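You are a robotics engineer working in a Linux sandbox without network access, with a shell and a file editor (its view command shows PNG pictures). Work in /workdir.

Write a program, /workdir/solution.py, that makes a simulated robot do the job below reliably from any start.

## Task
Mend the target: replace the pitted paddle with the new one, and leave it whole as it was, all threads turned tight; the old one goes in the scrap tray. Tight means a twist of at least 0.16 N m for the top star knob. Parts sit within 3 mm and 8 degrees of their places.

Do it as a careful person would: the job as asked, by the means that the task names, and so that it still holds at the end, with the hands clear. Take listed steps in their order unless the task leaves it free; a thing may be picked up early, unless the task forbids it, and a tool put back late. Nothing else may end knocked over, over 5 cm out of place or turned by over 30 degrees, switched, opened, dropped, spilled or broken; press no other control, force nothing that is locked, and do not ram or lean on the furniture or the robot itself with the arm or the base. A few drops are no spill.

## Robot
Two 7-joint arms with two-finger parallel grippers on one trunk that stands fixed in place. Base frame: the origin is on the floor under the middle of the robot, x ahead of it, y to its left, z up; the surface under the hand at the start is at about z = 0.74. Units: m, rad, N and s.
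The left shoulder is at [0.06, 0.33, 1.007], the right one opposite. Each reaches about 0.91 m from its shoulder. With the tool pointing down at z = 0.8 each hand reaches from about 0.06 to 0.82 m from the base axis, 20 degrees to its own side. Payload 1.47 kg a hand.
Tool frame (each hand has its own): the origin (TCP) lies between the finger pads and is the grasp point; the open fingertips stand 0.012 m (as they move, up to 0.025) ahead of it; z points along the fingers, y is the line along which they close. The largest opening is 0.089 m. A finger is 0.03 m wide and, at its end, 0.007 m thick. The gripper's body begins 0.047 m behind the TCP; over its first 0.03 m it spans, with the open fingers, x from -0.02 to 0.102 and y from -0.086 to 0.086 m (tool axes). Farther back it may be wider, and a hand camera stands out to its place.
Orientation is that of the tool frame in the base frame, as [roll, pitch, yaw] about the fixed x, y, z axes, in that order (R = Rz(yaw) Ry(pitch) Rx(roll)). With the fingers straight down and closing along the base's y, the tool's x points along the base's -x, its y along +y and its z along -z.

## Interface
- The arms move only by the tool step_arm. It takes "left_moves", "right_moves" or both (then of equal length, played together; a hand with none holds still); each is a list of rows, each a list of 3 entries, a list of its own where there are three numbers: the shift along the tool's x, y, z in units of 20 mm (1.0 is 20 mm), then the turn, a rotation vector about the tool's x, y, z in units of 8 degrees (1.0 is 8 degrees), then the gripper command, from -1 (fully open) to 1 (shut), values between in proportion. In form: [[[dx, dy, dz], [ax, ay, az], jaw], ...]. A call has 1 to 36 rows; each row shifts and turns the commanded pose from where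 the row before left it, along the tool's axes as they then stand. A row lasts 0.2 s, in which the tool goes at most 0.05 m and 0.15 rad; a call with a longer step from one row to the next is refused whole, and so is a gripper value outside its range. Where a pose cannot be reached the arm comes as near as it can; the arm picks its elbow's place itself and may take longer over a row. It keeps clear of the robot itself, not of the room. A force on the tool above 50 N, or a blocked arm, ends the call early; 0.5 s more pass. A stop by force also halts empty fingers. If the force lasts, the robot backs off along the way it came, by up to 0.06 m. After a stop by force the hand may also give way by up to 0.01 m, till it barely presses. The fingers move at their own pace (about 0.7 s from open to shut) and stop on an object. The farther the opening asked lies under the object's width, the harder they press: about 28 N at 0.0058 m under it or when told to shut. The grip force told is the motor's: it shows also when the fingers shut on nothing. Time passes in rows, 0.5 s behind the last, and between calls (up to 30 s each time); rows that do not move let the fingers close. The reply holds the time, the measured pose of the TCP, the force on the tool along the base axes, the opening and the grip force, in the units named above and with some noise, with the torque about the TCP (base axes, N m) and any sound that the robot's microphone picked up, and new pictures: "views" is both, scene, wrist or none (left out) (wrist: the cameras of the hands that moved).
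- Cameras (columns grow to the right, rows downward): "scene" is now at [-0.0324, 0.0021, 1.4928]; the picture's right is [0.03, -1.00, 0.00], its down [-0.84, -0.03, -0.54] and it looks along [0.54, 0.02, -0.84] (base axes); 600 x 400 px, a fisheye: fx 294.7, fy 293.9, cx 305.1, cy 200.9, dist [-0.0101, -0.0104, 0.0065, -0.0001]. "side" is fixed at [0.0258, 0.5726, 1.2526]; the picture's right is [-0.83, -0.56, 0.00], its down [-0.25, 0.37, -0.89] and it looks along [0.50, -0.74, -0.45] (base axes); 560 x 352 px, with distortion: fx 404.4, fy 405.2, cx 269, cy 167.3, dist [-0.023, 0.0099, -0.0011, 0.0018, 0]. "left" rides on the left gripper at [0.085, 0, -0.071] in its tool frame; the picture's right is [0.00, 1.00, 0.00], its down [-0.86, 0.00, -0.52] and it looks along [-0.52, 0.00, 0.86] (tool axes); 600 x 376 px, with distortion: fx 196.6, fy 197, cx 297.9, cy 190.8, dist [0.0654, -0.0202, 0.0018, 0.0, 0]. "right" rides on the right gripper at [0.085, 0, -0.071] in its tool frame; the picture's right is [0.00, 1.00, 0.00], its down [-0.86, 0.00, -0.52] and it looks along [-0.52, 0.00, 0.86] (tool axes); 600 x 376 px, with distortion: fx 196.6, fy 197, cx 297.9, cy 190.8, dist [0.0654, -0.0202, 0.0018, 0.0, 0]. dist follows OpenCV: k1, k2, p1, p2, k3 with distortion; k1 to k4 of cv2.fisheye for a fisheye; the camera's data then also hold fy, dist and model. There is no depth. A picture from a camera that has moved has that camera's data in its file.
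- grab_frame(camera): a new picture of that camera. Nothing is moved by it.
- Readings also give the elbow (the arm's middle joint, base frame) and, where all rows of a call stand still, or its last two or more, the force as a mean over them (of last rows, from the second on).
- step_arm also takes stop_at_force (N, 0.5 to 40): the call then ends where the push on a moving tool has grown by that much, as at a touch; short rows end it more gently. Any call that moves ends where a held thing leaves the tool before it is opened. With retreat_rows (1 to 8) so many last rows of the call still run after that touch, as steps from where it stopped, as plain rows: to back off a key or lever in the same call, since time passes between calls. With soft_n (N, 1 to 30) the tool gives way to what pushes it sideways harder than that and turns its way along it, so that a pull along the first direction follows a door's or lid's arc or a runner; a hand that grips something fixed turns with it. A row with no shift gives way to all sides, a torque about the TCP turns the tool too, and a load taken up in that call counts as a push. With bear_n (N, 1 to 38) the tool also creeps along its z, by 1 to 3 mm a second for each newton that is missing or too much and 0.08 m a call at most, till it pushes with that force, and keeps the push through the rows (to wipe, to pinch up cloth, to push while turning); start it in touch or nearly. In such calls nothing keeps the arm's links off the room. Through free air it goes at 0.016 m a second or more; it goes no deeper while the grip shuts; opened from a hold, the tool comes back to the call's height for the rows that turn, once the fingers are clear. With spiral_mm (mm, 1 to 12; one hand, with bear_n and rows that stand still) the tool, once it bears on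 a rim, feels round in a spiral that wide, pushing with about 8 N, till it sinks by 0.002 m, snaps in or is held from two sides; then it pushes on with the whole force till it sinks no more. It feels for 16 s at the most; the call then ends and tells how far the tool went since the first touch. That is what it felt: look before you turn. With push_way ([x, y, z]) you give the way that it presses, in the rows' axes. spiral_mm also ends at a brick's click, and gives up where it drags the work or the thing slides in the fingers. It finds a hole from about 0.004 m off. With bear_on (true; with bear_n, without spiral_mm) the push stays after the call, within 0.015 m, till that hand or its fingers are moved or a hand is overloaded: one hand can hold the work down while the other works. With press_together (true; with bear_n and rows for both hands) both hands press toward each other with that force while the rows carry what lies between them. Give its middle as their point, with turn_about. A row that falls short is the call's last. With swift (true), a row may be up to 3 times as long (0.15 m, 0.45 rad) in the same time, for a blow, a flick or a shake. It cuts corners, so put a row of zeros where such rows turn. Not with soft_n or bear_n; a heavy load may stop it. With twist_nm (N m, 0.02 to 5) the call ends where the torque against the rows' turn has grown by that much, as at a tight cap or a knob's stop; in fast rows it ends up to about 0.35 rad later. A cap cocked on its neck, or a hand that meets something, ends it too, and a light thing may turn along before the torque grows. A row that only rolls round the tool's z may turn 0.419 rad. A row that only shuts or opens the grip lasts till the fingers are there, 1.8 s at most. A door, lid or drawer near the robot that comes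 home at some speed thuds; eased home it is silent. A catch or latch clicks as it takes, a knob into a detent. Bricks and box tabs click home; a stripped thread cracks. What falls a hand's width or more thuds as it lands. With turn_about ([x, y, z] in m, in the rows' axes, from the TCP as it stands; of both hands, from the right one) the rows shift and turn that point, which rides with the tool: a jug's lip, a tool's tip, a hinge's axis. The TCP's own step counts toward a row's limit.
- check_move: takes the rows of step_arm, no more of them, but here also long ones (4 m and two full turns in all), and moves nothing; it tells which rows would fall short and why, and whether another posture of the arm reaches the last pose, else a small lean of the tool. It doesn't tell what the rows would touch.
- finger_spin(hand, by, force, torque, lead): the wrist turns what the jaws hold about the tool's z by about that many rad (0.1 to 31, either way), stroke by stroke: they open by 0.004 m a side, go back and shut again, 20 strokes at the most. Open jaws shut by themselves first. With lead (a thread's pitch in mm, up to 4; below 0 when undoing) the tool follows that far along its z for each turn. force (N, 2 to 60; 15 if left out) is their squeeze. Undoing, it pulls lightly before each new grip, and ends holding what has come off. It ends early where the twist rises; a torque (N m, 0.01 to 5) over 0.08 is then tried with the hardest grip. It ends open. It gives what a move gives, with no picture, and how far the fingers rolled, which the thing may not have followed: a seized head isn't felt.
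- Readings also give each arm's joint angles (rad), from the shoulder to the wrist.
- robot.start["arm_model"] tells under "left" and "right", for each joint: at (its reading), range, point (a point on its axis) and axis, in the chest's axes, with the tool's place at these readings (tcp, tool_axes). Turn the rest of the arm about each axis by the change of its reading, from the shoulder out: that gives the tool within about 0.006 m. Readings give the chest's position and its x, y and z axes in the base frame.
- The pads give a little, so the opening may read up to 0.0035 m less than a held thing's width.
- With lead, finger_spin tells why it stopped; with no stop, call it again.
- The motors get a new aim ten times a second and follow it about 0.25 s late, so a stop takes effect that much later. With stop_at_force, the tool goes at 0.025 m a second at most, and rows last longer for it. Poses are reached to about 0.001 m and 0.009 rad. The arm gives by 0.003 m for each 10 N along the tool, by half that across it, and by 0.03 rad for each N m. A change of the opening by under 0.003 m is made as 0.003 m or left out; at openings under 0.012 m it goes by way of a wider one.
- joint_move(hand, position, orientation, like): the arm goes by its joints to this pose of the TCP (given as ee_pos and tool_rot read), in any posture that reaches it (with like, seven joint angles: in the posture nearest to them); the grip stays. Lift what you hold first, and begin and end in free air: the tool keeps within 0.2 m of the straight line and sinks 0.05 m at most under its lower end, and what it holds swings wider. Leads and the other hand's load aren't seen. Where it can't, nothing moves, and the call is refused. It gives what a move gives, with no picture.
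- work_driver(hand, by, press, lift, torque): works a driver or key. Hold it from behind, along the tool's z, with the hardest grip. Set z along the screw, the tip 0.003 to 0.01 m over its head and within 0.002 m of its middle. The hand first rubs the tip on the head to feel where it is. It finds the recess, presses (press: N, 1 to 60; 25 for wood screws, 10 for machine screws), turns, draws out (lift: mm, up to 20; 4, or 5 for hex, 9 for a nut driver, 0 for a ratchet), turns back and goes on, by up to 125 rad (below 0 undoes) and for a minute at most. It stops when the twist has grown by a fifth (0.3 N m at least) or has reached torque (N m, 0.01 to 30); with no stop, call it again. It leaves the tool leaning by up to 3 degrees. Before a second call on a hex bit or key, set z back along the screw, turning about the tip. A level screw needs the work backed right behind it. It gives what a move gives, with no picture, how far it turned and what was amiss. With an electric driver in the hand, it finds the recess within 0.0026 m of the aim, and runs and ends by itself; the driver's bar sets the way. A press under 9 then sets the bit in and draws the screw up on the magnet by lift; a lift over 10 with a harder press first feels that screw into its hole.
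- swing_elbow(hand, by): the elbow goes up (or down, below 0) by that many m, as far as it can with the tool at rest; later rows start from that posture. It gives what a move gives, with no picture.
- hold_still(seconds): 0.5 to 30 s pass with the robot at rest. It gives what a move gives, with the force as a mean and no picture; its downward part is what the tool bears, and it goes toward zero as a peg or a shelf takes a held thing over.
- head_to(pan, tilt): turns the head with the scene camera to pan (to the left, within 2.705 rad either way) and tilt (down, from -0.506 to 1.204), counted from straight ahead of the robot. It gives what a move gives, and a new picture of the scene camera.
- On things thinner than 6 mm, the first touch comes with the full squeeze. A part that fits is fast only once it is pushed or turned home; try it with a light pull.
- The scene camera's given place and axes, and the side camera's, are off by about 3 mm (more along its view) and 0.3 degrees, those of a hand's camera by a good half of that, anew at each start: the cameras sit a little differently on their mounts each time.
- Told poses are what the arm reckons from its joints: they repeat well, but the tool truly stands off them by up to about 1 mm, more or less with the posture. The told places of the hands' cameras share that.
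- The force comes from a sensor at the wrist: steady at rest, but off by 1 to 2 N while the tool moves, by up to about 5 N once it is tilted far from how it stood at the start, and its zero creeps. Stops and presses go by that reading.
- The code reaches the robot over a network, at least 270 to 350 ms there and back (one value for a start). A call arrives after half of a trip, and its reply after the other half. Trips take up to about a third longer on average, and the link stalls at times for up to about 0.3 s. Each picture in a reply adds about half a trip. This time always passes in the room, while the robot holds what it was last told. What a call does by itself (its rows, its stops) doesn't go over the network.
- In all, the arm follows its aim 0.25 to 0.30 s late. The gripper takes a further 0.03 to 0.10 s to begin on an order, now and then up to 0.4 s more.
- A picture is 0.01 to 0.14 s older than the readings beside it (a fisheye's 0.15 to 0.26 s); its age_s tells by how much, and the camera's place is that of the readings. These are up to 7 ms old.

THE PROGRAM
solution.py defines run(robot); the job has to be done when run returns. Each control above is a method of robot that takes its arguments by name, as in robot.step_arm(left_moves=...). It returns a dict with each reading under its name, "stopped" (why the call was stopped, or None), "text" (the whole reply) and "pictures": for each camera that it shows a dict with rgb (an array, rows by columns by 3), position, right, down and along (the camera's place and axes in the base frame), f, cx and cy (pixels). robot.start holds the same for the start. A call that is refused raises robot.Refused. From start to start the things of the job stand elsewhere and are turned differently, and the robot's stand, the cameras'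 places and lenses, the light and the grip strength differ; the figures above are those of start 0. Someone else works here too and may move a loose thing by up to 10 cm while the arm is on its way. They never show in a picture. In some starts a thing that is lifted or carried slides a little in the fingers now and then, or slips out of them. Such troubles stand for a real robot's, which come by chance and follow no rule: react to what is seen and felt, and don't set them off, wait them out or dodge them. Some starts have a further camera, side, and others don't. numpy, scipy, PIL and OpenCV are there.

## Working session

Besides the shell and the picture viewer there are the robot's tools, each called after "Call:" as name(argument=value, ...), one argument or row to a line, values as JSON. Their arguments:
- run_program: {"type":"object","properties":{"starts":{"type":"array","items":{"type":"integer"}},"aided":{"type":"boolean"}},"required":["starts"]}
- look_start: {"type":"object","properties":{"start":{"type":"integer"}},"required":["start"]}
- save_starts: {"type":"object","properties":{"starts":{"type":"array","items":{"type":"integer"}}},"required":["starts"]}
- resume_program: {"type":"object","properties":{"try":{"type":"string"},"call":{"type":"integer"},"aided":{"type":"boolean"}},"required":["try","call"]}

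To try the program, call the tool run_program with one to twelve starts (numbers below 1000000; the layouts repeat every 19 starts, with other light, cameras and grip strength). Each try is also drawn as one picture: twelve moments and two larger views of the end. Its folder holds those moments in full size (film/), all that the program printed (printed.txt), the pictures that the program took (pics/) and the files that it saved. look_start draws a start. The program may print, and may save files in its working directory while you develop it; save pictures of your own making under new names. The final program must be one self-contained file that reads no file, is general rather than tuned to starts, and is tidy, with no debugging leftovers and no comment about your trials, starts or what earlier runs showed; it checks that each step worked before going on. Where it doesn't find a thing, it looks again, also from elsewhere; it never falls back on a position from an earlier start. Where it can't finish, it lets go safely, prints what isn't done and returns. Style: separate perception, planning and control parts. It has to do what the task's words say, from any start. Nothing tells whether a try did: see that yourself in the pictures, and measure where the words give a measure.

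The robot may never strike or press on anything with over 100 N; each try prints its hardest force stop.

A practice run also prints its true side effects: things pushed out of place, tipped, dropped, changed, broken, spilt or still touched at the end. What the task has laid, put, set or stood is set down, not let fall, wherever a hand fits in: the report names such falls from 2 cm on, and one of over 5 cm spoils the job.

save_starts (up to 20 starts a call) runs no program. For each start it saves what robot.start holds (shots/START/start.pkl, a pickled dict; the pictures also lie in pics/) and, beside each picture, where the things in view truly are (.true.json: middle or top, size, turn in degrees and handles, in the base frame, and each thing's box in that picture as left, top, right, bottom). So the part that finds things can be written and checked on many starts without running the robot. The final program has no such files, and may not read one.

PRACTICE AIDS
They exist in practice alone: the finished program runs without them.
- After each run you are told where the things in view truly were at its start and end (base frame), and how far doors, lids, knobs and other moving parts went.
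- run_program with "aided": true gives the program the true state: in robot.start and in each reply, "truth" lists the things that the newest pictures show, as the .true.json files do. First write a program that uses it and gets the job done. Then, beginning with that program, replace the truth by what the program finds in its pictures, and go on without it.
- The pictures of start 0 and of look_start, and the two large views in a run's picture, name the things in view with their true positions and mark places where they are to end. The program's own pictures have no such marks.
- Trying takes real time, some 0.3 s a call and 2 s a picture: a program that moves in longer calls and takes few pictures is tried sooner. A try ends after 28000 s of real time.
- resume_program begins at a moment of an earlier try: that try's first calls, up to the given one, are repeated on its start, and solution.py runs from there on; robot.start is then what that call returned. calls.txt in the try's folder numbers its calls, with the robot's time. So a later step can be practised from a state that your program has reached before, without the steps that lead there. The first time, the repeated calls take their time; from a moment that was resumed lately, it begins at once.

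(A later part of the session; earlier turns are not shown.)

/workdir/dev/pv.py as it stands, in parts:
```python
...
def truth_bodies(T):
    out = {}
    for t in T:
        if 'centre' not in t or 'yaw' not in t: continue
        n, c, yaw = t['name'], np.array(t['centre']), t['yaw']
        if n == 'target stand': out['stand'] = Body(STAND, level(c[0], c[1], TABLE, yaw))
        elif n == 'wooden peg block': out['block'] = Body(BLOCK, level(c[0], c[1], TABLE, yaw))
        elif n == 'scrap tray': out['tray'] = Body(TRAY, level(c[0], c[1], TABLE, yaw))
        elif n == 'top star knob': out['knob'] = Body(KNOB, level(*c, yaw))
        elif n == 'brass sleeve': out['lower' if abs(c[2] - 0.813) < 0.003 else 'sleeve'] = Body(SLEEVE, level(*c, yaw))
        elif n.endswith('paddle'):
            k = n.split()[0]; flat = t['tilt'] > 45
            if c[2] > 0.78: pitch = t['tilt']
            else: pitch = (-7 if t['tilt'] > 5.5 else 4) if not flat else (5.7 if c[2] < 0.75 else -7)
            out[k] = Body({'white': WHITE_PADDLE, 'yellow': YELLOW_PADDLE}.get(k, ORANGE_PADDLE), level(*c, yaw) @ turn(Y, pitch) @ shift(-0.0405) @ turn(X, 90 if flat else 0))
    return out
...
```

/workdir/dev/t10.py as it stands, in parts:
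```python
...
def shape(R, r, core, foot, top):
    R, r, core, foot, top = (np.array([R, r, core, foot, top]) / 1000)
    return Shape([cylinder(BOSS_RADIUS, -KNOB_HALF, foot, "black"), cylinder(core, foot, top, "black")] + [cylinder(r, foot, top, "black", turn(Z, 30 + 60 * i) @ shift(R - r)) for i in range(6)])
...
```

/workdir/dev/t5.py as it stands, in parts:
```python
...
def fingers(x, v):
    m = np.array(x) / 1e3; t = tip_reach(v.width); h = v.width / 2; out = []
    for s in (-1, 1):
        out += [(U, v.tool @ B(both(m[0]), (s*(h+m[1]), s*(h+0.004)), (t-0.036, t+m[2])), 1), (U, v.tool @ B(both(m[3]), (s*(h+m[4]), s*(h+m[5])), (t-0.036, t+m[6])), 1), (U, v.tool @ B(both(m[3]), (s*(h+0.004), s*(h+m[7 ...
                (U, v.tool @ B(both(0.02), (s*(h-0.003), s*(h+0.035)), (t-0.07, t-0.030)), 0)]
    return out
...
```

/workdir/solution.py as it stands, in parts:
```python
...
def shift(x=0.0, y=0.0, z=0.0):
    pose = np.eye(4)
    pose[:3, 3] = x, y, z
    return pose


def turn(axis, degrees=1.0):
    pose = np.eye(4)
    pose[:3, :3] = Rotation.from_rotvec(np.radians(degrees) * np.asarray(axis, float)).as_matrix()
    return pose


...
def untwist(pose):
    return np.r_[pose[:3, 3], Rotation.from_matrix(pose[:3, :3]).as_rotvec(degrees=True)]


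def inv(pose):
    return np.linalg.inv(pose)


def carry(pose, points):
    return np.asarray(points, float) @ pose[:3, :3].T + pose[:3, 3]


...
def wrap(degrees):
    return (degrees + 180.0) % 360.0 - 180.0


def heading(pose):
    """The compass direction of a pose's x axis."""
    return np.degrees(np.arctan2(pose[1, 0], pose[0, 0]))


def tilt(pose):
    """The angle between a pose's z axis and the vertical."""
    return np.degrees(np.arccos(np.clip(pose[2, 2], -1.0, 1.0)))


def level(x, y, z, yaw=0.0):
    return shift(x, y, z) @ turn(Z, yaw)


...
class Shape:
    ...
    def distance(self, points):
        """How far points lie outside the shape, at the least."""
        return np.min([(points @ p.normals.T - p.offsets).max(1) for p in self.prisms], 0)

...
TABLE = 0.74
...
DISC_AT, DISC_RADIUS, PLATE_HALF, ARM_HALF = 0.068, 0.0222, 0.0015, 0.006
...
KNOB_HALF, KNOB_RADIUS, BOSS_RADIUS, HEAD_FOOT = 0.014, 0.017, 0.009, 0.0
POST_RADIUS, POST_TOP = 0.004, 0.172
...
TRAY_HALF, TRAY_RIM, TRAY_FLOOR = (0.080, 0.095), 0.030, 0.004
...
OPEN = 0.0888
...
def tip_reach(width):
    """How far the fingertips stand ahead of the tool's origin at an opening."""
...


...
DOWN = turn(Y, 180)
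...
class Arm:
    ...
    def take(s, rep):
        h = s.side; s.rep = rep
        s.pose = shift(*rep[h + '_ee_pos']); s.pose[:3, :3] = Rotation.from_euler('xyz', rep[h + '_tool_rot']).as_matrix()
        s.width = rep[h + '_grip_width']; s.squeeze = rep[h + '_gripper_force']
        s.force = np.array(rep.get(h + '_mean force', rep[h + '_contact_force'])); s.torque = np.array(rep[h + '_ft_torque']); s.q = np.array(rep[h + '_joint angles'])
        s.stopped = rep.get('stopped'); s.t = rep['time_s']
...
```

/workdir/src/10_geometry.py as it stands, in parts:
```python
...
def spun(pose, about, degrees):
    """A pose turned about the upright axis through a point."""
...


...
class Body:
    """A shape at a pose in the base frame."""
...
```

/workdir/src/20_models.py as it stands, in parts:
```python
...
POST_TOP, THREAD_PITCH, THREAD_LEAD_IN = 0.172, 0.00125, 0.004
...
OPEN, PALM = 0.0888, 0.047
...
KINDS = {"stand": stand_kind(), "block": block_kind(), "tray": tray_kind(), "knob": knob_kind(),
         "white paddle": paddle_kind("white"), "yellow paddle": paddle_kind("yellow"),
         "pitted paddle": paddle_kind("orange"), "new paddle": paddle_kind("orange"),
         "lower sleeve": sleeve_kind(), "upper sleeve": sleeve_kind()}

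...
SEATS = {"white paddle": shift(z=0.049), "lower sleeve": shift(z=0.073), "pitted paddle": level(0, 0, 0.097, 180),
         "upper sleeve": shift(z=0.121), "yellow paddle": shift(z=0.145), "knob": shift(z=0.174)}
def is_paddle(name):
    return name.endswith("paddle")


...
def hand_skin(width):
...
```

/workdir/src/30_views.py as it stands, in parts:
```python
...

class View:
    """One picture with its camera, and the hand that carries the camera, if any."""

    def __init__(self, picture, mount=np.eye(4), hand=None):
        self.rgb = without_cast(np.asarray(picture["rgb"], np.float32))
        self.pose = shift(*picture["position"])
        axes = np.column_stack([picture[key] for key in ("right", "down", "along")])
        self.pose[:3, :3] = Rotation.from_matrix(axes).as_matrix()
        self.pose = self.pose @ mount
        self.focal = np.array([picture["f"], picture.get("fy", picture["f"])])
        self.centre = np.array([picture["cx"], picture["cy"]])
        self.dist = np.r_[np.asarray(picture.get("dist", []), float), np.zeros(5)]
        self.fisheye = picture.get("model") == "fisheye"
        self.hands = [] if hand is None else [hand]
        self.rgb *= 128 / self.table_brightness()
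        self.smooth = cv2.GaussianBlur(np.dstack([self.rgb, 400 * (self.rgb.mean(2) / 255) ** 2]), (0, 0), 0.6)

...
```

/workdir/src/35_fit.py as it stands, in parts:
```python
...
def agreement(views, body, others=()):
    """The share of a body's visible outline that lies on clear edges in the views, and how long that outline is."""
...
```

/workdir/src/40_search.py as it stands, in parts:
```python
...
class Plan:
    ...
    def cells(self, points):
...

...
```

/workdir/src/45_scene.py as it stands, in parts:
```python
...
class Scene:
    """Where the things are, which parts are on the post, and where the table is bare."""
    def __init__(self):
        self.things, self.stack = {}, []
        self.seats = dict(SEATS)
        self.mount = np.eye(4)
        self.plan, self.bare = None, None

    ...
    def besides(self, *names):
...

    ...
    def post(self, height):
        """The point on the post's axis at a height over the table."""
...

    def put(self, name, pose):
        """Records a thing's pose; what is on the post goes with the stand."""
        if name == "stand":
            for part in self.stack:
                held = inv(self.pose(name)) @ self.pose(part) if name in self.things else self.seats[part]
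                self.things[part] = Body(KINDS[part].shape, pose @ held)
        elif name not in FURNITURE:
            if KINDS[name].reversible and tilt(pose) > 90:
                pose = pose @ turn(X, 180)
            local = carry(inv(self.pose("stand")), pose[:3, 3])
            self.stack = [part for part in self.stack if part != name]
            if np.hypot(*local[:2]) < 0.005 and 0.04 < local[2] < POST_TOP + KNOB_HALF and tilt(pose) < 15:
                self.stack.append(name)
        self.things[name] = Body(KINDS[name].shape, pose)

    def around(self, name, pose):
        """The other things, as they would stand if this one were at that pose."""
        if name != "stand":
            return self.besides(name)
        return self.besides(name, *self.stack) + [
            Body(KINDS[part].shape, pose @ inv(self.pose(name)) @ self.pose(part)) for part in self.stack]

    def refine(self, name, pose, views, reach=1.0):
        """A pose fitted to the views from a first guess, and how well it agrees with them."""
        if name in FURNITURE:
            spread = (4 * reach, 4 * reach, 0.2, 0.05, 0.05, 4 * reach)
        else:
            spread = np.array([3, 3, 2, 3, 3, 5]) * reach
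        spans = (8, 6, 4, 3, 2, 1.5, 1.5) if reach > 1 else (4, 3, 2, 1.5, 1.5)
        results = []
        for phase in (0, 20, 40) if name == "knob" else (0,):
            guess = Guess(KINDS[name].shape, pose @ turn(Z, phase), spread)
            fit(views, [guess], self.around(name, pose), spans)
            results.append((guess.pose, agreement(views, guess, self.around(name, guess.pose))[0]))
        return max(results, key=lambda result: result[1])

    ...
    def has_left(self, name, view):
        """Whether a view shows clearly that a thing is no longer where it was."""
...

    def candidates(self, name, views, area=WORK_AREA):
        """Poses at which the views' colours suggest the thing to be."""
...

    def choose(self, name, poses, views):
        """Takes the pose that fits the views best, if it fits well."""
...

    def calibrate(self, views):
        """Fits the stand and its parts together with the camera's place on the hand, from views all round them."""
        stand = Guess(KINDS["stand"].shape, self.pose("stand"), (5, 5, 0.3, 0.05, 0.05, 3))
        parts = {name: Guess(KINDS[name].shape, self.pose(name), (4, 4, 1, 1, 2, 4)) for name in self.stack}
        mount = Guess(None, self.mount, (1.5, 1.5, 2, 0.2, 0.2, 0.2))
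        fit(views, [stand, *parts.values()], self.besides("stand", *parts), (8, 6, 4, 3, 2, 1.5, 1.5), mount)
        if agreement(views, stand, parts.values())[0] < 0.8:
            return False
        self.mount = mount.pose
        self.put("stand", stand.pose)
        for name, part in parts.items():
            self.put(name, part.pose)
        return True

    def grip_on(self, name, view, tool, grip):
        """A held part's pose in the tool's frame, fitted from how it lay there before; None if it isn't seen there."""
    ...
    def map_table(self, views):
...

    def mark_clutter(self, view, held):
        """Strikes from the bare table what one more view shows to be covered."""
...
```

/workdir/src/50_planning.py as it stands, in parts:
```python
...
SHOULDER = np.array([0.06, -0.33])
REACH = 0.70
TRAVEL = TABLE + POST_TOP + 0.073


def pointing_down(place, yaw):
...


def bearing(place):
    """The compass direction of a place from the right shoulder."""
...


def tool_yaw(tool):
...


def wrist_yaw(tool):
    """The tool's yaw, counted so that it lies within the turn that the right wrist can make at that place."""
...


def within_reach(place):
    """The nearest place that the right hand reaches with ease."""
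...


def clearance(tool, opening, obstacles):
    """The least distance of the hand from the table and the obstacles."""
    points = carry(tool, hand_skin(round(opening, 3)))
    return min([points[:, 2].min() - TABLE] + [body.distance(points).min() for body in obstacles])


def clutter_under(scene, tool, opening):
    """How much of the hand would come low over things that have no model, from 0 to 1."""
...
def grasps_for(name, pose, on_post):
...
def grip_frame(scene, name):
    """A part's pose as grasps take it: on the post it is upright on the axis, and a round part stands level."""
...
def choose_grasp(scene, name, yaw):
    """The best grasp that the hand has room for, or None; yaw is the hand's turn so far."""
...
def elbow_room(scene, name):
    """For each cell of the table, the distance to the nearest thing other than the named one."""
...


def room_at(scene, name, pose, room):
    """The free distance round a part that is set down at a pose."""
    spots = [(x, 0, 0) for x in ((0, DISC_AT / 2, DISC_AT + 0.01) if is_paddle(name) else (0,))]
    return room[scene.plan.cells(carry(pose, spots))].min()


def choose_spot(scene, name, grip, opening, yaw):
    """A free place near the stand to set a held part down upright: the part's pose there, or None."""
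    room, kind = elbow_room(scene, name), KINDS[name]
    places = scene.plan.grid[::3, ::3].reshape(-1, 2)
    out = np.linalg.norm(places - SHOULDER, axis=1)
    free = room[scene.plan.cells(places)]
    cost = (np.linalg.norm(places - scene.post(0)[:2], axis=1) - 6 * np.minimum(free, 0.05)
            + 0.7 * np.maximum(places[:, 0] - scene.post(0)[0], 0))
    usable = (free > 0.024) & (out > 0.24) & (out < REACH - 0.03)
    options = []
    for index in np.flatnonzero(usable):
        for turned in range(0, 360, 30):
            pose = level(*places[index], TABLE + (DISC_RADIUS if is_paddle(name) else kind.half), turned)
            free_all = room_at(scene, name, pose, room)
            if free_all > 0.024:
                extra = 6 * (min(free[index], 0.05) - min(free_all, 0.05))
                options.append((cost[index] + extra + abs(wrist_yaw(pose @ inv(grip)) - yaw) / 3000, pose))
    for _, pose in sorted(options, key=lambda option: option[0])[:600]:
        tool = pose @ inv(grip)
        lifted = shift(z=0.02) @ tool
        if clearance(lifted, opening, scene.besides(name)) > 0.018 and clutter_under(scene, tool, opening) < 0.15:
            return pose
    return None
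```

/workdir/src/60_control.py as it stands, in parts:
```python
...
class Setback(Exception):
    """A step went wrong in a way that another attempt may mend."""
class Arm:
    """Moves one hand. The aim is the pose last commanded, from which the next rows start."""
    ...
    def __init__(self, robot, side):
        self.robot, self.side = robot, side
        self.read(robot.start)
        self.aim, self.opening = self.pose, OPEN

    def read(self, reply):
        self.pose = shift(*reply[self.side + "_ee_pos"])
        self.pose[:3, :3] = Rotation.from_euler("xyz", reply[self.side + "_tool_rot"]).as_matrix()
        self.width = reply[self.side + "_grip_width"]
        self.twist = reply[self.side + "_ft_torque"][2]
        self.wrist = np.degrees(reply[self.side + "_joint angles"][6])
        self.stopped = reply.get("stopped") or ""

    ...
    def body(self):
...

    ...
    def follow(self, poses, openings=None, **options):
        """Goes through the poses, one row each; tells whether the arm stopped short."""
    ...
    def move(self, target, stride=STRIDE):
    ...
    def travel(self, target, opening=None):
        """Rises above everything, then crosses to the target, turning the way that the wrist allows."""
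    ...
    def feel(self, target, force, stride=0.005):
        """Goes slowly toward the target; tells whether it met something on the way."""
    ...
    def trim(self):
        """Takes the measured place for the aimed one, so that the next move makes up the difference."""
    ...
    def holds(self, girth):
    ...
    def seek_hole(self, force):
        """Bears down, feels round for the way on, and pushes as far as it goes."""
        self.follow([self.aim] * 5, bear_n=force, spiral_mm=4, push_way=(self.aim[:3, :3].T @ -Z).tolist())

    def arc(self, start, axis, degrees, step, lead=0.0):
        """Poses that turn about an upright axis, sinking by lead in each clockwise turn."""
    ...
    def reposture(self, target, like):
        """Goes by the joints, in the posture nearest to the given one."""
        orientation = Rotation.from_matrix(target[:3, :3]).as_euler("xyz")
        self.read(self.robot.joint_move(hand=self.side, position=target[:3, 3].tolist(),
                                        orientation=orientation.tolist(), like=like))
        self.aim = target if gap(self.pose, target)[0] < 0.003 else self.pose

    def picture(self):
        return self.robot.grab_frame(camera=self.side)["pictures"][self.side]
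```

```bash
cd /workdir; python3 - <<'E'
s = open('src/45_scene.py').read()
s = s.replace('''            for part in self.stack:
                held = inv(self.pose(name)) @ self.pose(part) if name in self.things else self.seats[part]
                self.things[part] = Body(KINDS[part].shape, pose @ held)
''', '''            self.things.update(self.riders(pose))
''')
s = s.replace('''        if name != "stand":
            return self.besides(name)
        return self.besides(name, *self.stack) + [
            Body(KINDS[part].shape, pose @ inv(self.pose(name)) @ self.pose(part)) for part in self.stack]
''', '''        if name != "stand":
            return self.besides(name)
        return self.besides(name, *self.stack) + list(self.riders(pose).values())
''')
s = s.replace('''    def put(self, name, pose):''', '''    def riders(self, stand):
        """The parts on the post, as they would be with the stand at that pose."""
        if "stand" not in self.things:
            return {part: Body(KINDS[part].shape, stand @ self.seats[part]) for part in self.stack}
        moved = stand @ inv(self.pose("stand"))
        return {part: Body(KINDS[part].shape, moved @ self.pose(part)) for part in self.stack}

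    def put(self, name, pose):''')
s = s.replace("self.things, self.stack = {}, []", "self.things, self.stack = {}, list(SEATS)")
s = s.replace('''        else:
            spread = np.array([3, 3, 2, 3, 3, 5]) * reach
''', '''        elif np.linalg.norm(pose[:2, 3] - self.post(0)[:2]) < 0.005:
            pose = level(*self.post(pose[2, 3] - TABLE), heading(pose))
            spread = (0.7, 0.7, 2 * reach, 2, 2, 5 * reach)
        else:
            spread = np.array([3, 3, 2, 3, 3, 5]) * reach
''')
open('src/45_scene.py', 'w').write(s)

s = open('src/30_views.py').read()
s = s.replace('''        self.pose = shift(*picture["position"])
        axes = np.column_stack([picture[key] for key in ("right", "down", "along")])
        self.pose[:3, :3] = Rotation.from_matrix(axes).as_matrix()
        self.pose = self.pose @ mount
''', '''        self.pose = camera_pose(picture) @ mount
''')
s = s.replace('''class View:''', '''def camera_pose(picture):
    pose = shift(*picture["position"])
    axes = np.column_stack([picture[key] for key in ("right", "down", "along")])
    pose[:3, :3] = Rotation.from_matrix(axes).as_matrix()
    return pose


class View:''')
open('src/30_views.py', 'w').write(s)

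s = open('src/60_control.py').read()
s = s.replace('''        self.aim, self.opening = self.pose, OPEN
''', '''        self.aim, self.opening = self.pose, OPEN
        self.lens = inv(self.pose) @ camera_pose(robot.start["pictures"][side])
''')
s = s.replace('''        return self.robot.grab_frame(camera=self.side)["pictures"][self.side]
''', '''        """A picture from the hand's camera, whose place also tells where the hand has come to rest."""
        picture = self.robot.grab_frame(camera=self.side)["pictures"][self.side]
        self.pose = camera_pose(picture) @ inv(self.lens)
        return picture
''')
open('src/60_control.py', 'w').write(s)

s = open('src/50_planning.py').read()
s = s[:s.index('def choose_spot')]
s += '''def resting(name, grip):
    """Of the ways in which a held part can lie on the table, the one that keeps the hand most upright."""
    kind = KINDS[name]
    rests = kind.rests[:2] if is_paddle(name) else kind.rests[:1]
    flips = (0, 180) if kind.reversible else (0,)
    return max((rest @ turn(X, flip) for rest in rests for flip in flips), key=lambda pose: tilt(pose @ inv(grip)))


def choose_spot(scene, name, grip, opening, yaw):
    """A free place near the stand to set a held part down: the part's pose there, or None."""
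    room, rest = elbow_room(scene, name), resting(name, grip)
    places = scene.plan.grid[::4, ::4].reshape(-1, 2)
    out = np.linalg.norm(places - SHOULDER, axis=1)
    places = places[(room[scene.plan.cells(places)] > ROOM) & (out > 0.24) & (out < REACH - 0.03)]
    options = []
    for turned in range(0, 360, 30):
        pose = turn(Z, turned) @ rest
        free = np.min([room[scene.plan.cells(places + spot[:2])] for spot in carry(pose, extent(name))], 0)
        from_post = places - scene.post(0)[:2]
        cost = (np.linalg.norm(from_post, axis=1) + 0.7 * np.maximum(from_post[:, 0], 0) - 6 * np.minimum(free, 0.05)
                + abs(wrist_yaw(shift(*scene.post(0)) @ pose @ inv(grip)) - yaw) / 3000)
        options += [(cost[i], shift(*places[i]) @ pose) for i in np.flatnonzero(free > ROOM)]
    for _, pose in sorted(options, key=lambda option: option[0]):
        tool = pose @ inv(grip)
        if (clearance(tool, opening, scene.besides(name), table=False) > 0.015
                and clutter_under(scene, tool, opening) < 0.15):
            return pose
    return None


def spot_is_free(scene, name, pose):
    return elbow_room(scene, name)[scene.plan.cells(carry(pose, extent(name)))].min() > ROOM - 0.006


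def spot_in_tray(scene, name, grip):
    """A pose in the middle of the tray, turned so that the hand need not reach far."""
    middle = scene.things["tray"].place
    pose = level(*middle[:2], TRAY_FLOOR, bearing(middle)) @ resting(name, grip)
    return pose @ shift(*-KINDS[name].shape.middle)
'''
a = s.index('def room_at'); b = s.index('def resting')
s = s[:a] + '''def extent(name):
    """Points along a part that need room round them."""
    return [(x, 0, 0) for x in ((0, DISC_AT / 2, DISC_AT + 0.01) if is_paddle(name) else (0,))]


''' + s[b:]
s = s.replace('''def clearance(tool, opening, obstacles):
    """The least distance of the hand from the table and the obstacles."""
    points = carry(tool, hand_skin(round(opening, 3)))
    return min([points[:, 2].min() - TABLE] + [body.distance(points).min() for body in obstacles])
''', '''def clearance(tool, opening, obstacles, table=True):
    """The least distance of the hand from the obstacles and the table."""
    points = carry(tool, hand_skin(round(opening, 3)))
    return min([body.distance(points).min() for body in obstacles] + [points[:, 2].min() - TABLE] * table)
''')
s = s.replace("TRAVEL = TABLE + POST_TOP + 0.073\n", "TRAVEL = TABLE + POST_TOP + 0.073\nROOM = 0.024\n")
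s = s.replace("return pose @ shift(*-KINDS[name].shape.middle)", "return shift(*-pose[:2, :3] @ KINDS[name].shape.middle) @ pose")
open('src/50_planning.py', 'w').write(s)
E
cat > src/70_job.py <<'E'


# ============================================================================
# The job
# ============================================================================

SURVEY_PLACES = (0.33, -0.46), (0.45, -0.20), (0.37, 0.04)
SURVEY_HEIGHT = 1.10
RIGHT_POSTURE = [1.1, -0.6, -0.4, 2.0, -0.3, 1.7, -2.4]
LEFT_POSTURE = [0.8, -0.3, -0.2, 1.8, 0.0, 1.6, -2.5]
LEFT_REST = pointing_down((0.36, 0.36, 1.12), 0)
MEETING = level(0.45, -0.03, 1.02, 90)
STROKE, TIGHT = 290.0, 0.24
ATTEMPTS = 6


class Job:
    def __init__(self, robot):
        self.robot = robot
        self.right, self.left = Arm(robot, "right"), Arm(robot, "left")
        self.scene = Scene()
        self.held, self.grip, self.grasp = None, None, None
        self.mislaid = set()
        self.turns_off, self.knob_tight = 0.0, True

    def steps(self):
        return [("find the target and the new paddle", self.prepare),
                ("unscrew the knob", lambda: self.take_off("knob")),
                ("take off the yellow paddle", lambda: self.take_off("yellow paddle")),
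                ("take off the sleeve", lambda: self.take_off("upper sleeve")),
                ("put the pitted paddle in the scrap tray", lambda: self.scrap("pitted paddle")),
                ("put on the new paddle", lambda: self.put_on("new paddle")),
                ("put back the sleeve", lambda: self.put_on("upper sleeve")),
                ("put back the yellow paddle", lambda: self.put_on("yellow paddle")),
                ("screw the knob on tight", self.screw_on),
                ("check the target", self.inspect)]

    def do(self):
        """Works through the steps; returns those that are not done."""
        steps = self.steps()
        while steps and self.attempt(*steps[0]):
            steps.pop(0)
        self.attempt("let go and draw back", self.withdraw)
        return [title for title, _ in steps]

    def attempt(self, title, step):
        for _ in range(ATTEMPTS):
            try:
                self.recover()
                step()
                return True
            except (Setback, self.robot.Refused) as trouble:
                print(f"Trying to {title}: {trouble}")
        return False

    def recover(self):
        """Notes a part that has left the hand, and brings the hand up with care."""
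        right = self.right
        if self.held and not right.holds(self.grasp.girth):
            self.mislaid.add(self.held)
            self.held = None
        if right.place[2] < TRAVEL - 0.01:
            if not self.held and self.grasp:
                right.grip(self.grasp.opening)
            right.feel(shift(z=TRAVEL - right.aim[2, 3]) @ right.aim, 12)

    def withdraw(self):
        if self.held:
            self.park()
        self.right.travel(pointing_down((*SURVEY_PLACES[0], SURVEY_HEIGHT), -45))

    # ---- Looking ----

    def view(self):
        view = View(self.right.picture(), self.scene.mount, self.right.body)
        if self.held:
            self.scene.put(self.held, self.right.pose @ self.grip)
        return view

    def view_from(self, place, yaw):
        self.right.travel(pointing_down(within_reach(place), yaw))
        return self.view()

    def survey(self, ahead=0.0):
        """Views of the whole table: the hand's camera from three places, and the head's."""
        views, head = [], None
        for x, y in SURVEY_PLACES:
            views.append(self.view_from((x + ahead, y, SURVEY_HEIGHT), bearing((x + ahead, y)) - 20))
            if head is None:
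                self.robot.head_to(pan=-0.2, tilt=0.95)
                head = View(self.robot.grab_frame(camera="scene")["pictures"]["scene"])
        return views, head

    def circle_stand(self):
        place = (*self.scene.post(0)[:2], TRAVEL)
        yaws = [bearing(place) - turned for turned in (25, 125, 225)]
        return [self.view_from(place, yaw) for yaw in sorted(yaws, key=lambda yaw: abs(yaw - self.right.yaw))]

    def look_near(self, name, middle, turned, also=()):
        """Searches round a place with two views from either side of it."""
        yaw = bearing(middle) - 20 - turned
        views = [self.view_from(carry(level(*middle[:2], TRAVEL, yaw), (0, side, 0)), yaw) for side in (-0.07, 0.07)]
        area = [(value - 0.2, value + 0.2) for value in middle[:2]]
        return self.scene.choose(name, [*also, *self.scene.candidates(name, views, area)], views)

    def locate(self, name):
        """Finds a thing anew: round its last place, and then all over the table."""
        scene = self.scene
        on_post = []
        if name in scene.seats and name in scene.things:
            on_post = [level(*scene.seat(name)[:3, 3], heading(scene.pose(name)))]
        for turned, ahead in ((0, 0.0), (120, 0.08)):
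            if name in scene.things and self.look_near(name, scene.things[name].middle, turned, on_post):
                break
            views, head = self.survey(ahead)
            middles = [carry(pose, KINDS[name].shape.middle) for pose in scene.candidates(name, views + [head])]
            if any(self.look_near(name, middle, turned) for middle in middles[:3]):
                break
        else:
            raise Setback(f"the {name} is not to be found")
        self.mislaid.discard(name)

    def find_again(self, name):
        self.locate(name)
        raise Setback(f"the {name} was not where it had been")

    def watch(self):
        """A view from above, in which the stand and the block must still be in their places."""
        view = self.view()
        for name in ("stand", "block"):
            if name in self.scene.things and self.scene.has_left(name, view):
                self.find_again(name)
        return view

    def confirm(self, name, views):
        if not self.scene.confirm(name, views):
            self.find_again(name)

    def check_grip(self, view):
        """Measures how the held part lies in the fingers."""
        if not self.right.holds(self.grasp.girth):
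            raise Setback(f"the {self.held} is not in the fingers")
        grip = self.scene.grip_on(self.held, view, self.right.pose, self.grip)
        if grip is not None:
            self.grip = grip

    def prepare(self):
        scene = self.scene
        self.left.reposture(LEFT_REST, LEFT_POSTURE)
        self.right.reposture(pointing_down((*SURVEY_PLACES[0], SURVEY_HEIGHT), -45), RIGHT_POSTURE)
        for ahead in (0.0, 0.08, -0.05):
            views, head = self.survey(ahead)
            if scene.choose("stand", scene.candidates("stand", views + [head]), views):
                break
        else:
            raise Setback("the target is not to be found")
        for name in ("block", "tray", "new paddle"):
            scene.choose(name, scene.candidates(name, views + [head]), views)
        scene.map_table(views + [head])
        for name in ("tray", "new paddle"):
            if name not in scene.things:
                self.locate(name)
        if not scene.calibrate(self.circle_stand()):
            raise Setback("the target is not seen clearly")
        scene.seats["new paddle"] = scene.seats.pop("pitted paddle", SEATS["pitted paddle"])

    # ---- Handling parts ----

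    def planned_grasp(self, name):
        self.grasp = choose_grasp(self.scene, name, self.right.yaw)
        if self.grasp is None:
            self.locate(name)
            raise Setback(f"there is no room to grip the {name}")
        return grip_frame(self.scene, name) @ self.grasp.local

    def go_above(self, tool, opening=None):
        self.right.travel(shift(z=max(TRAVEL - tool[2, 3], 0)) @ tool, opening)

    def close_on(self, name):
        """Looks at a part from above and from close by, and shuts the fingers on it."""
        right, scene = self.right, self.scene
        if name in self.mislaid:
            self.locate(name)
        self.go_above(self.planned_grasp(name), self.grasp.opening)
        views = [self.watch()]
        if name in scene.stack:
            self.confirm("stand", views)
        self.confirm(name, views)
        if name not in scene.stack:
            self.hover(self.planned_grasp(name), 0.06)
            views.append(self.view())
            if "block" in scene.things and scene.things["block"].distance(scene.things[name].place[None])[0] < 0.05:
                self.confirm("block", views)
            self.confirm(name, views)
        tool = self.planned_grasp(name)
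        self.hover(tool, 0.03 if name in scene.stack else 0.04)
        right.trim()
        if right.feel(tool, 4) and np.linalg.norm(right.place - tool[:3, 3]) > 0.002:
            self.mislaid.add(name)
            raise Setback(f"the fingers met something on their way to the {name}")
        right.grip(0.0)
        if not right.holds(self.grasp.girth):
            self.mislaid.add(name)
            raise Setback(f"the fingers missed the {name}")
        self.held, self.grip = name, inv(self.grasp.local)

    def hover(self, tool, distance):
        """Brings the open hand to a distance short of a grasp."""
        right, target = self.right, tool @ shift(z=-distance)
        if abs(wrist_yaw(target) - right.yaw) > 25 or np.linalg.norm((target - right.aim)[:2, 3]) > 0.03:
            self.go_above(target, self.grasp.opening)
        if abs(right.opening - self.grasp.opening) > 0.002:
            right.grip(self.grasp.opening)
        right.move(target, 0.03)

    def lift(self):
        """Draws the held part straight up, slowly till it is clear of what was round it."""
        right, name = self.right, self.held
        on_post = name in self.scene.stack
        rise = self.scene.post(POST_TOP + 0.004 + KINDS[name].half)[2] - (right.aim @ self.grip)[2, 3] if on_post else 0.02
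        clear = shift(z=max(rise, 0.004)) @ right.aim
        for force in (5, 9):
            if not right.feel(clear, force):
                break
        else:
            self.let_go()
            self.mislaid.add(name)
            raise Setback(f"the {name} is caught")
        self.go_above(right.aim)
        self.scene.put(name, right.pose @ self.grip)
        if not right.holds(self.grasp.girth):
            raise Setback(f"the {name} did not come along")

    def pick(self, name):
        if self.held != name:
            self.close_on(name)
            if name == "knob" and name in self.scene.stack:
                self.unscrew()
            self.lift()

    def let_go(self):
        name, self.held = self.held, None
        self.scene.put(name, self.right.pose @ self.grip)
        self.right.grip(self.grasp.opening)

    def leave(self, name, pose):
        """Opens the hand, draws it out along the fingers, and makes sure that the part has stayed at that pose."""
        right = self.right
        self.let_go()
        self.scene.put(name, pose)
        right.move(right.aim @ shift(z=-0.05), 0.02)
        if name in self.scene.stack:
            self.go_above(right.aim)
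        self.confirm(name, [self.view()])

    def set_down(self, pose):
        right, name, tool = self.right, self.held, pose @ inv(self.grip)
        self.go_above(tool)
        right.move(shift(z=0.05) @ tool, 0.035)
        if not right.feel(shift(z=0.008) @ tool, 3):
            right.feel(shift(z=-0.012) @ tool, 2, 0.002)
        if not right.stopped or right.place[2] > tool[2, 3] + 0.007:
            self.scene.bare[self.scene.plan.cells(carry(pose, extent(name)))] = False
            raise Setback(f"the {name} did not come down on a clear surface")
        self.leave(name, pose)

    def park(self):
        scene, name = self.scene, self.held
        for _ in range(4):
            pose = choose_spot(scene, name, self.grip, self.grasp.opening, self.right.yaw)
            if pose is None:
                break
            self.go_above(pose @ inv(self.grip))
            view = self.watch()
            self.check_grip(view)
            scene.mark_clutter(view, scene.things[name])
            if spot_is_free(scene, name, pose):
                return self.set_down(pose)
        views, head = self.survey()
        scene.map_table(views + [head])
        raise Setback(f"there is no free place for the {name}")

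    def take_off(self, name):
        if name in self.mislaid:
            self.locate(name)
        if name in self.scene.stack or self.held == name:
            self.pick(name)
            self.park()

    def in_tray(self, name):
        corners = carry(inv(self.scene.pose("tray")) @ self.scene.pose(name), KINDS[name].shape.corners)
        return np.all(np.abs(corners[:, :2]) < TRAY_HALF) and corners[:, 2].min() < TRAY_FLOOR + 0.008

    def scrap(self, name):
        scene = self.scene
        if name in self.mislaid:
            self.locate(name)
        if self.held == name or not self.in_tray(name):
            self.pick(name)
            self.go_above(spot_in_tray(scene, name, self.grip) @ inv(self.grip))
            view = self.watch()
            self.check_grip(view)
            self.confirm("tray", [view])
            self.set_down(spot_in_tray(scene, name, self.grip))
        if not self.in_tray(name):
            raise Setback(f"the {name} does not lie in the tray")

    def stand_up(self):
        """Brings a paddle that was picked up flat upright: the left hand takes its disc and turns it."""
        right, left, name = self.right, self.left, self.held
        flat = max((MEETING @ turn(X, roll) for roll in (-90, 90)), key=lambda pose: tilt(pose @ inv(self.grip)))
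        right.travel(flat @ inv(self.grip))
        self.check_grip(self.view())
        right.move(flat @ inv(self.grip))
        on_disc = shift(DISC_AT + 0.017) @ turn(Y, -90)
        taking = MEETING @ turn(X, 90) @ on_disc @ turn(Z, 180)
        turned = MEETING @ on_disc @ turn(Z, 180)
        try:
            left.opening = 0.03
            left.move(taking @ shift(z=-0.07))
            if left.feel(taking, 4):
                raise Setback("the left hand met something on its way to the paddle")
            left.grip(0.0)
            self.let_go()
            right.move(right.aim @ shift(z=-0.065))
            left.move(turned)
            self.scene.put(name, MEETING)
            self.grasp = min(grasps_for(name, MEETING, True), key=lambda grasp: grasp.cost)
            right.opening = self.grasp.opening
            right.travel(MEETING @ self.grasp.local @ shift(z=-0.06))
            view = self.view()
            view.hands.append(left.body)
            if not self.scene.confirm(name, [view]):
                self.mislaid.add(name)
                raise Setback(f"the {name} is not in the left hand")
            right.feel(self.scene.pose(name) @ self.grasp.local, 4)
            right.grip(0.0)
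            self.held, self.grip = name, inv(self.grasp.local)
        finally:
            left.grip(0.03)
            left.move(left.aim @ shift(z=-0.08))
            left.move(LEFT_REST)

    # ---- Work at the post ----

    def bring_over_post(self, name):
        """Fetches a part and holds it over the post, upright; returns the pose in which it will sit."""
        scene = self.scene
        self.pick(name)
        if is_paddle(name) and abs(self.grip[2, 2]) < 0.5:
            self.stand_up()
        for looked in (False, True):
            seat = scene.seat(name)
            if not is_paddle(name):
                seat = spun(seat, seat[:3, 3], bearing(seat[:3, 3]) - 15 - tool_yaw(seat @ inv(self.grip)))
            if not looked:
                self.go_above(seat @ inv(self.grip))
                view = self.watch()
                self.check_grip(view)
                self.confirm("stand", [view])
        return seat

    def slide_on(self, seat, slack):
        """Lowers the held part onto the post as far as its seat, or as far as the post lets the palm come."""
        right, top = self.right, self.scene.post(POST_TOP)[2]
        seated = seat @ inv(self.grip)
        entry = top + KINDS[self.held].half - seat[2, 3]
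        short = top - PALM + 0.003 + 0.021 * np.sin(np.radians(tilt(seated))) - seated[2, 3]
        right.move(shift(z=entry + 0.014) @ seated, 0.015)
        right.trim()
        right.feel(shift(z=entry + 0.004) @ seated, 3)
        for force in (4, 7, 10, None):
            right.feel(shift(z=seated[2, 3] + max(short, -0.005) - right.aim[2, 3]) @ right.aim, 3)
            if right.place[2] < seated[2, 3] + max(short, 0) + slack:
                return
            if force:
                right.seek_hole(force)
        raise Setback(f"the {self.held} does not go down the post")

    def put_on(self, name):
        if name in self.mislaid:
            self.locate(name)
        if self.held == name or name not in self.scene.stack:
            seat = self.bring_over_post(name)
            self.slide_on(seat, 0.003)
            self.leave(name, seat)
        if name not in self.scene.stack:
            raise Setback(f"the {name} is not on the post")
        if is_paddle(name):
            self.true_up(name)

    def askew(self, name):
        return abs(wrap(heading(self.scene.pose(name)) - heading(self.scene.seat(name))))

    def true_up(self, name):
        """Swings a paddle on the post back into line, by closing the fingers on its disc where it belongs."""
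        right, scene = self.right, self.scene
        if self.askew(name) < 3:
            return
        swing = np.clip(wrap(heading(scene.seat(name)) - heading(scene.pose(name))), -20, 20)
        line = level(*scene.seat(name)[:3, 3], heading(scene.pose(name)) + swing)
        tool = line @ shift(DISC_AT, 0, tip_reach(0.0)) @ turn(Z, 180) @ DOWN
        self.go_above(tool, 0.07)
        if not right.feel(tool, 3):
            right.grip(0.013)
            right.grip(0.005)
            right.grip(0.02)
            scene.put(name, line)
        self.go_above(line @ turn(Z, 180) @ shift(z=0.03) @ DOWN)
        self.confirm(name, [self.view()])
        if self.askew(name) >= 3:
            raise Setback(f"the {name} is not in line yet")

    def regrip_knob(self, yaw):
        """Lets go of the knob, turns the hand to a yaw, and grips again on the post's axis."""
        right, axis = self.right, self.scene.post(0)
        start = pointing_down((*axis[:2], right.aim[2, 3]), right.yaw)
        poses = [right.aim] + right.line(right.aim, start) + right.arc(start, axis, yaw - right.yaw, right.ROLL)
        poses += poses[-1:] * 2
        right.run(poses, [self.grasp.girth + 0.012] * (len(poses) - 1) + [0.0])
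        if not right.holds(self.grasp.girth):
            raise Setback("the knob is not between the fingers")

    def unscrew(self):
        """Turns the knob stroke by stroke, till a light pull lifts it."""
        right, axis = self.right, self.scene.post(0)
        last = bearing(axis) - 15
        self.knob_tight = False
        turned = 0.0
        while turned < 12 * 360:
            stroke = last - right.yaw
            if stroke > 20:
                right.run(right.arc(right.aim, axis, stroke, right.ROLL, THREAD_PITCH))
                turned += stroke
                before = right.aim
                if not right.feel(shift(z=0.004) @ before, 3, 0.002):
                    self.turns_off = max(self.turns_off, turned / 360)
                    return
                right.aim = shift(z=right.place[2] - before[2, 3]) @ right.aim if False else right.aim
                right.move(before)
            self.regrip_knob(last - STROKE)
        self.let_go()
        raise Setback("the knob does not come off")

    def screw_on(self):
        right, scene, name = self.right, self.scene, "knob"
        if name in self.mislaid:
            self.locate(name)
        seat = self.bring_over_post(name)
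        start = shift(z=scene.post(POST_TOP - THREAD_LEAD_IN + KNOB_HALF)[2] - seat[2, 3]) @ seat
        self.slide_on(start, 0.002)
        scene.put(name, start)
        self.held, axis = None, scene.post(0)
        first, turned = bearing(axis) - 15, 0.0
        while turned < (self.turns_off + 3) * 360:
            step = right.SWING if turned == 0 else right.ROLL if turned < (self.turns_off - 1.7) * 360 else 12
            yaw = right.yaw
            stopped = right.follow(right.arc(right.aim, axis, -STROKE, step)[:36], bear_n=3, twist_nm=0.1)
            turned += yaw - right.yaw
            self.regrip_knob(first)
            if stopped and turned > 0.7 * 360 * self.turns_off and self.tighten():
                self.knob_tight = True
                break
        right.grip(self.grasp.opening)
        scene.put(name, scene.seat(name))
        self.go_above(right.aim)
        if not self.knob_tight:
            self.mislaid.add(name)
            raise Setback("the knob does not come tight")

    def tighten(self):
        """Turns the gripped knob on in small steps, till the twist is well over what counts as tight."""
        right, axis = self.right, self.scene.post(0)
        right.follow([right.aim] * 3)
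        unloaded = right.twist
        for step in range(16):
            right.follow([spun(right.aim, axis, -2.5)] * 3)
            if right.twist - unloaded > TIGHT:
                return True
            if step > 3 and right.twist - unloaded < 0.05:
                break
        return False

    def inspect(self):
        scene = self.scene
        if not scene.calibrate(self.circle_stand()):
            self.find_again("stand")
        for name in ("new paddle", "yellow paddle"):
            self.true_up(name)
        for name in scene.seats:
            if (name not in scene.stack or abs(scene.pose(name)[2, 3] - scene.seat(name)[2, 3]) > 0.003
                    or is_paddle(name) and self.askew(name) > 8):
                raise Setback(f"the {name} is not in its place")


def run(robot):
    undone = Job(robot).do()
    if undone:
        print("Not done: " + "; ".join(undone))
E
python3 - <<'E'
s = open('/workdir/src/70_job.py').read()
s = s.replace('''                right.aim = shift(z=right.place[2] - before[2, 3]) @ right.aim if False else right.aim
''', '')
open('/workdir/src/70_job.py', 'w').write(s)
E
cat > dev/shim.py <<'E'


# ---------------- dev shim (never in the final file) ----------------
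import pickle as _pk, traceback as _tb, time as _tm, sys as _sys, builtins as _bi
np.set_printoptions(precision=4, suppress=True, linewidth=220)
_LOG = open('trace.txt', 'w', buffering=1); _STATE = {'t': 0.0, 'truth': {}}
def _say(*a): _bi.print('%6.1f' % _STATE['t'], *a, file=_LOG)
def print(*a):
    _say('PRINT', *a); _bi.print('%.0f' % _STATE['t'], *a)
class _Rec:
    def __init__(s, r):
        s._r = r; s.start = r.start; s.Refused = r.Refused; s._f = open('rec.pkl', 'wb'); _pk.dump(('start', {}, r.start), s._f); s._n = 0
    def __getattr__(s, name):
        def call(**kw):
            s._n += 1
            try: rep = getattr(s._r, name)(**kw)
            except s.Refused as e:
                _pk.dump((name, kw, str(e)), s._f); _say('REFUSED', name, e); raise
            _pk.dump((name, kw, rep), s._f); s._f.flush()
            _STATE['t'] = rep.get('time_s', _STATE['t'])
            if name == 'grab_frame':
                _STATE['truth'] = [t for t in rep.get('truth', []) if 'centre' in t and 'yaw' in t]
            else:
                h = 'left' if 'left_moves' in kw or kw.get('hand') == 'left' else 'right'
                who = [f.name for f in _tb.extract_stack()[:-1] if f.name not in ('call', 'follow', 'run', 'attempt', 'do', '<lambda>', '<module>', 'run_path', '_run_code', '_run_module_code', '_run_module_as_main', 'wrapped', '_main')][-3:]
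                opts = {k: v for k, v in kw.items() if not k.endswith('moves') and k not in ('push_way', 'position', 'orientation', 'like', 'hand')}
                extra = ' / '.join(l for l in rep['text'].split('\n') if not l.startswith(('left_', 'right_', 'chest', 'head', 'truth', 'time', 'left j', 'right j')))
                _say('#%d' % s._n, '.'.join(who), h[0], len(kw.get(h + '_moves', [])), opts or '', np.array(rep[h + '_ee_pos']), 'F', rep[h + '_contact_force'], 'Tz', rep[h + '_ft_torque'][2], 'w', rep[h + '_grip_width'], extra[:130].replace('stopped in row', 'STOP').replace('the force on the tool changed by as much as was asked; the commanded pose now lies on', 'force'))
            return rep
        return call
_NAMES = {'stand': 'target stand', 'block': 'wooden peg block', 'tray': 'scrap tray', 'knob': 'top star knob', 'upper sleeve': 'brass sleeve', 'lower sleeve': 'brass sleeve'}
def _err(name, pose):
    c = carry(pose, (0.0405, 0, 0) if is_paddle(name) else (0, 0, {'stand': 0.086, 'block': 0.025, 'tray': 0.015}.get(name, 0)))
    T = [t for t in _STATE['truth'] if t['name'] == _NAMES.get(name, name)]
    if not T: return 'at %s yaw %.1f tilt %.1f' % (pose[:3, 3], heading(pose), tilt(pose))
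    t = min(T, key=lambda t: np.linalg.norm(c - t['centre']))
    return 'at %s err %s yaw %.1f/%.0f tilt %.1f/%.0f' % (pose[:3, 3].round(3), ((c - t['centre']) * 1000).round(1), heading(pose), t['yaw'], tilt(pose), t['tilt'])
def _hook(cls, meth, after):
    f = getattr(cls, meth)
    def wrapped(*a, **k):
        r = f(*a, **k); after(r, *a); return r
    setattr(cls, meth, wrapped)
_hook(Scene, 'refine', lambda r, s, name, pose, views, *x: _say('   refine', name, len(views), '%.2f' % r[1], _err(name, r[0])))
_hook(Scene, 'calibrate', lambda r, s, v: _say('   calibrate', r, untwist(s.mount) * [1e3, 1e3, 1e3, 1, 1, 1], *['\n          %s %s' % (n, _err(n, s.pose(n))) for n in ['stand'] + s.stack]))
_hook(Scene, 'grip_on', lambda r, s, name, view, tool, grip: _say('   grip_on', name, 'NONE' if r is None else 'change %s share %.2f %s' % (np.r_[(r - grip)[:3, 3] * 1000, untwist(r @ inv(grip))[3:]].round(1), agreement([view], Body(KINDS[name].shape, tool @ r), s.besides(name))[0], _err(name, tool @ r))))
_hook(Job, 'planned_grasp', lambda r, s, name: _say('   grasp', name, 'cost %.1f open %.3f' % (s.grasp.cost, s.grasp.opening), s.grasp.local[:3, 3], 'yaw %.0f' % wrist_yaw(r), 'room %.4f' % clearance(r, s.grasp.opening, s.scene.besides(name))))
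_hook(Job, 'attempt', lambda r, s, title, step: _say('=====', title, r))
_main = run
def run(robot):
    t0 = _tm.process_time()
    _main(_Rec(robot)); _say('END cpu %.0f' % (_tm.process_time() - t0))
E
cat > build.sh <<'E'
#!/bin/sh
cd /workdir; cat src/*.py > solution.py; [ "$1" = dev ] && cat dev/shim.py >> solution.py; python3 -m py_compile solution.py; wc -l solution.py
E
chmod +x build.sh; ./build.sh dev; python3 -m pyflakes solution.py 2>&1 | head
```

```text
1631 solution.py
python3.13: No module named pyflakes
```

Call:
run_program(
  starts=[4,0],
  aided=true,
)

```text
start 4: the program ran to its end; ended at 574 s after 227 calls; force stops 0; side effects: none; picture: runs/012_start4/film.png
truly, at the start (base frame, m): target stand middle [0.395, -0.177, 0.826], turned -94.0 degrees; white paddle middle [0.392, -0.217, 0.789], turned -94.0 degrees; brass sleeve middle [0.395, -0.177, 0.813], turned -94.0 degrees; new paddle middle [0.576, -0.223, 0.759], turned -43.0 degrees; brass sleeve middle [0.395, -0.176, 0.861], turned -94.0 degrees; yellow paddle middle [0.392, -0.217, 0.884], turned -94.0 degrees; top star knob middle [0.395, -0.177, 0.914], turned -94.0 degrees; pitted paddle middle [0.398, -0.136, 0.837], turned 86.0 degrees; scrap tray top [0.435, 0.04, 0.744], turned -90.0 degrees; wooden peg block middle [0.44, -0.37, 0.765], turned -90.0 degrees; patch pack middle [0.345, -0.53, 0.749], turned -86.0 degrees; scrap tray middle [0.435, 0.04, 0.755], turned -90.0 degrees; mop box middle [0.445, -0.53, 0.748], turned -86.0 degrees
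truly, at the end (base frame, m): target stand middle [0.396, -0.177, 0.826], turned -93.0 degrees; white paddle middle [0.394, -0.217, 0.789], turned -93.0 degrees; brass sleeve middle [0.396, -0.177, 0.813], turned -93.0 degrees; new paddle middle [0.398, -0.137, 0.836], turned 86.0 degrees; brass sleeve middle [0.396, -0.177, 0.861], turned 11.0 degrees; yellow paddle middle [0.393, -0.217, 0.884], turned -94.0 degrees; top star knob middle [0.396, -0.177, 0.914], turned 172.0 degrees; pitted paddle middle [0.436, 0.04, 0.763], turned 45.0 degrees; scrap tray top [0.435, 0.04, 0.744], turned -90.0 degrees; patch pack middle [0.345, -0.53, 0.749], turned -86.0 degrees; mop box middle [0.445, -0.53, 0.748], turned -86.0 degrees; wooden peg block middle [0.44, -0.37, 0.765], turned -90.0 degrees; mailer left inner wall middle [0.38, -0.658, 0.741], turned to 0.0 degrees (shut 90.0, open 0.0); mailer left wall top middle [0.38, -0.69, 0.741], turned to 0.0 degrees (shut 90.0, open 0.0); mailer left outer wall middle [0.38, -0.722, 0.741], turned to -0.0 degrees (shut 90.0, open 0.0)
truly, parts that move: mailer left inner wall turns from 90 (shut) to 0 (open) degrees: 0 at the start, 0 to 0 on the way, 0 at the end; mailer left wall top turns from 90 (shut) to 0 (open) degrees: 0 at the start, 0 to 0 on the way, 0 at the end; mailer left outer wall turns from 90 (shut) to 0 (open) degrees: -0 at the start, -0 to -0 on the way, -0 at the end; mailer left front ear turns from 90 (shut) to 0 (open) degrees: -0 at the start, -0 to -0 on the way, -0 at the end

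start 0: the program ran to its end; ended at 408 s after 193 calls; force stops 0; side effects: none; picture: runs/012_start0/film.png
truly, at the start (base frame, m): target stand middle [0.546, -0.087, 0.826], turned -110.0 degrees; white paddle middle [0.532, -0.125, 0.789], turned -110.0 degrees; brass sleeve middle [0.546, -0.087, 0.813], turned -110.0 degrees; new paddle middle [0.398, -0.357, 0.746], turned 168.0 degrees; brass sleeve middle [0.546, -0.086, 0.861], turned -110.0 degrees; yellow paddle middle [0.532, -0.125, 0.884], turned -110.0 degrees; top star knob middle [0.546, -0.087, 0.914], turned -110.0 degrees; pitted paddle middle [0.56, -0.049, 0.837], turned 70.0 degrees; scrap tray top [0.485, 0.14, 0.744], turned -90.0 degrees; scrap tray middle [0.485, 0.14, 0.755], turned -90.0 degrees; wooden peg block middle [0.442, -0.272, 0.765], turned -97.0 degrees
truly, at the end (base frame, m): target stand middle [0.548, -0.088, 0.826], turned -107.0 degrees; white paddle middle [0.536, -0.126, 0.788], turned -107.0 degrees; brass sleeve middle [0.548, -0.088, 0.813], turned -107.0 degrees; new paddle middle [0.398, -0.357, 0.746], turned 168.0 degrees; brass sleeve middle [0.411, -0.144, 0.751], turned -65.0 degrees; yellow paddle middle [0.349, -0.099, 0.759], turned -90.0 degrees; top star knob middle [0.417, -0.053, 0.754], turned -40.0 degrees; pitted paddle middle [0.481, 0.139, 0.763], turned 48.0 degrees; scrap tray top [0.485, 0.14, 0.744], turned -90.0 degrees; patch pack middle [0.395, -0.429, 0.749], turned -86.0 degrees; mailer left inner wall middle [0.43, -0.558, 0.741], turned to 0.0 degrees (shut 90.0, open 0.0); mop box middle [0.495, -0.43, 0.748], turned -86.0 degrees; mailer left wall top middle [0.43, -0.59, 0.741], turned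 to 0.0 degrees (shut 90.0, open 0.0); mailer left front ear middle [0.346, -0.63, 0.741], turned to -0.0 degrees (shut 90.0, open 0.0); mailer left outer wall middle [0.43, -0.622, 0.741], turned to -0.0 degrees (shut 90.0, open 0.0); wooden peg block middle [0.442, -0.272, 0.765], turned -97.0 degrees
truly, parts that move: mailer left inner wall turns from 90 (shut) to 0 (open) degrees: 0 at the start, 0 to 0 on the way, 0 at the end; mailer left wall top turns from 90 (shut) to 0 (open) degrees: 0 at the start, 0 to 0 on the way, 0 at the end; mailer left front ear turns from 90 (shut) to 0 (open) degrees: -0 at the start, -0 to -0 on the way, -0 at the end; mailer left outer wall turns from 90 (shut) to 0 (open) degrees: -0 at the start, -0 to -0 on the way, -0 at the end; mailer left back ear turns from 90 (shut) to 0 (open) degrees: 0 at the start, 0 to 0 on the way, 0 at the end
273 Trying to put on the new paddle: the fingers met something on their way to the new paddle
297 Trying to put on the new paddle: the fingers met something on their way to the new paddle
322 Trying to put on the new paddle: the fingers met something on their way to the new paddle
346 Trying to put on the new paddle: the fingers met something on their way to the new paddle
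370 Trying to put on the new paddle: the fingers met something on their way to the new paddle
395 Trying to put on the new paddle: the fingers met something on their way to the new paddle
408 Not done: put on the new paddle; put back the sleeve; put back the yellow paddle; screw the knob on tight; check the target
```

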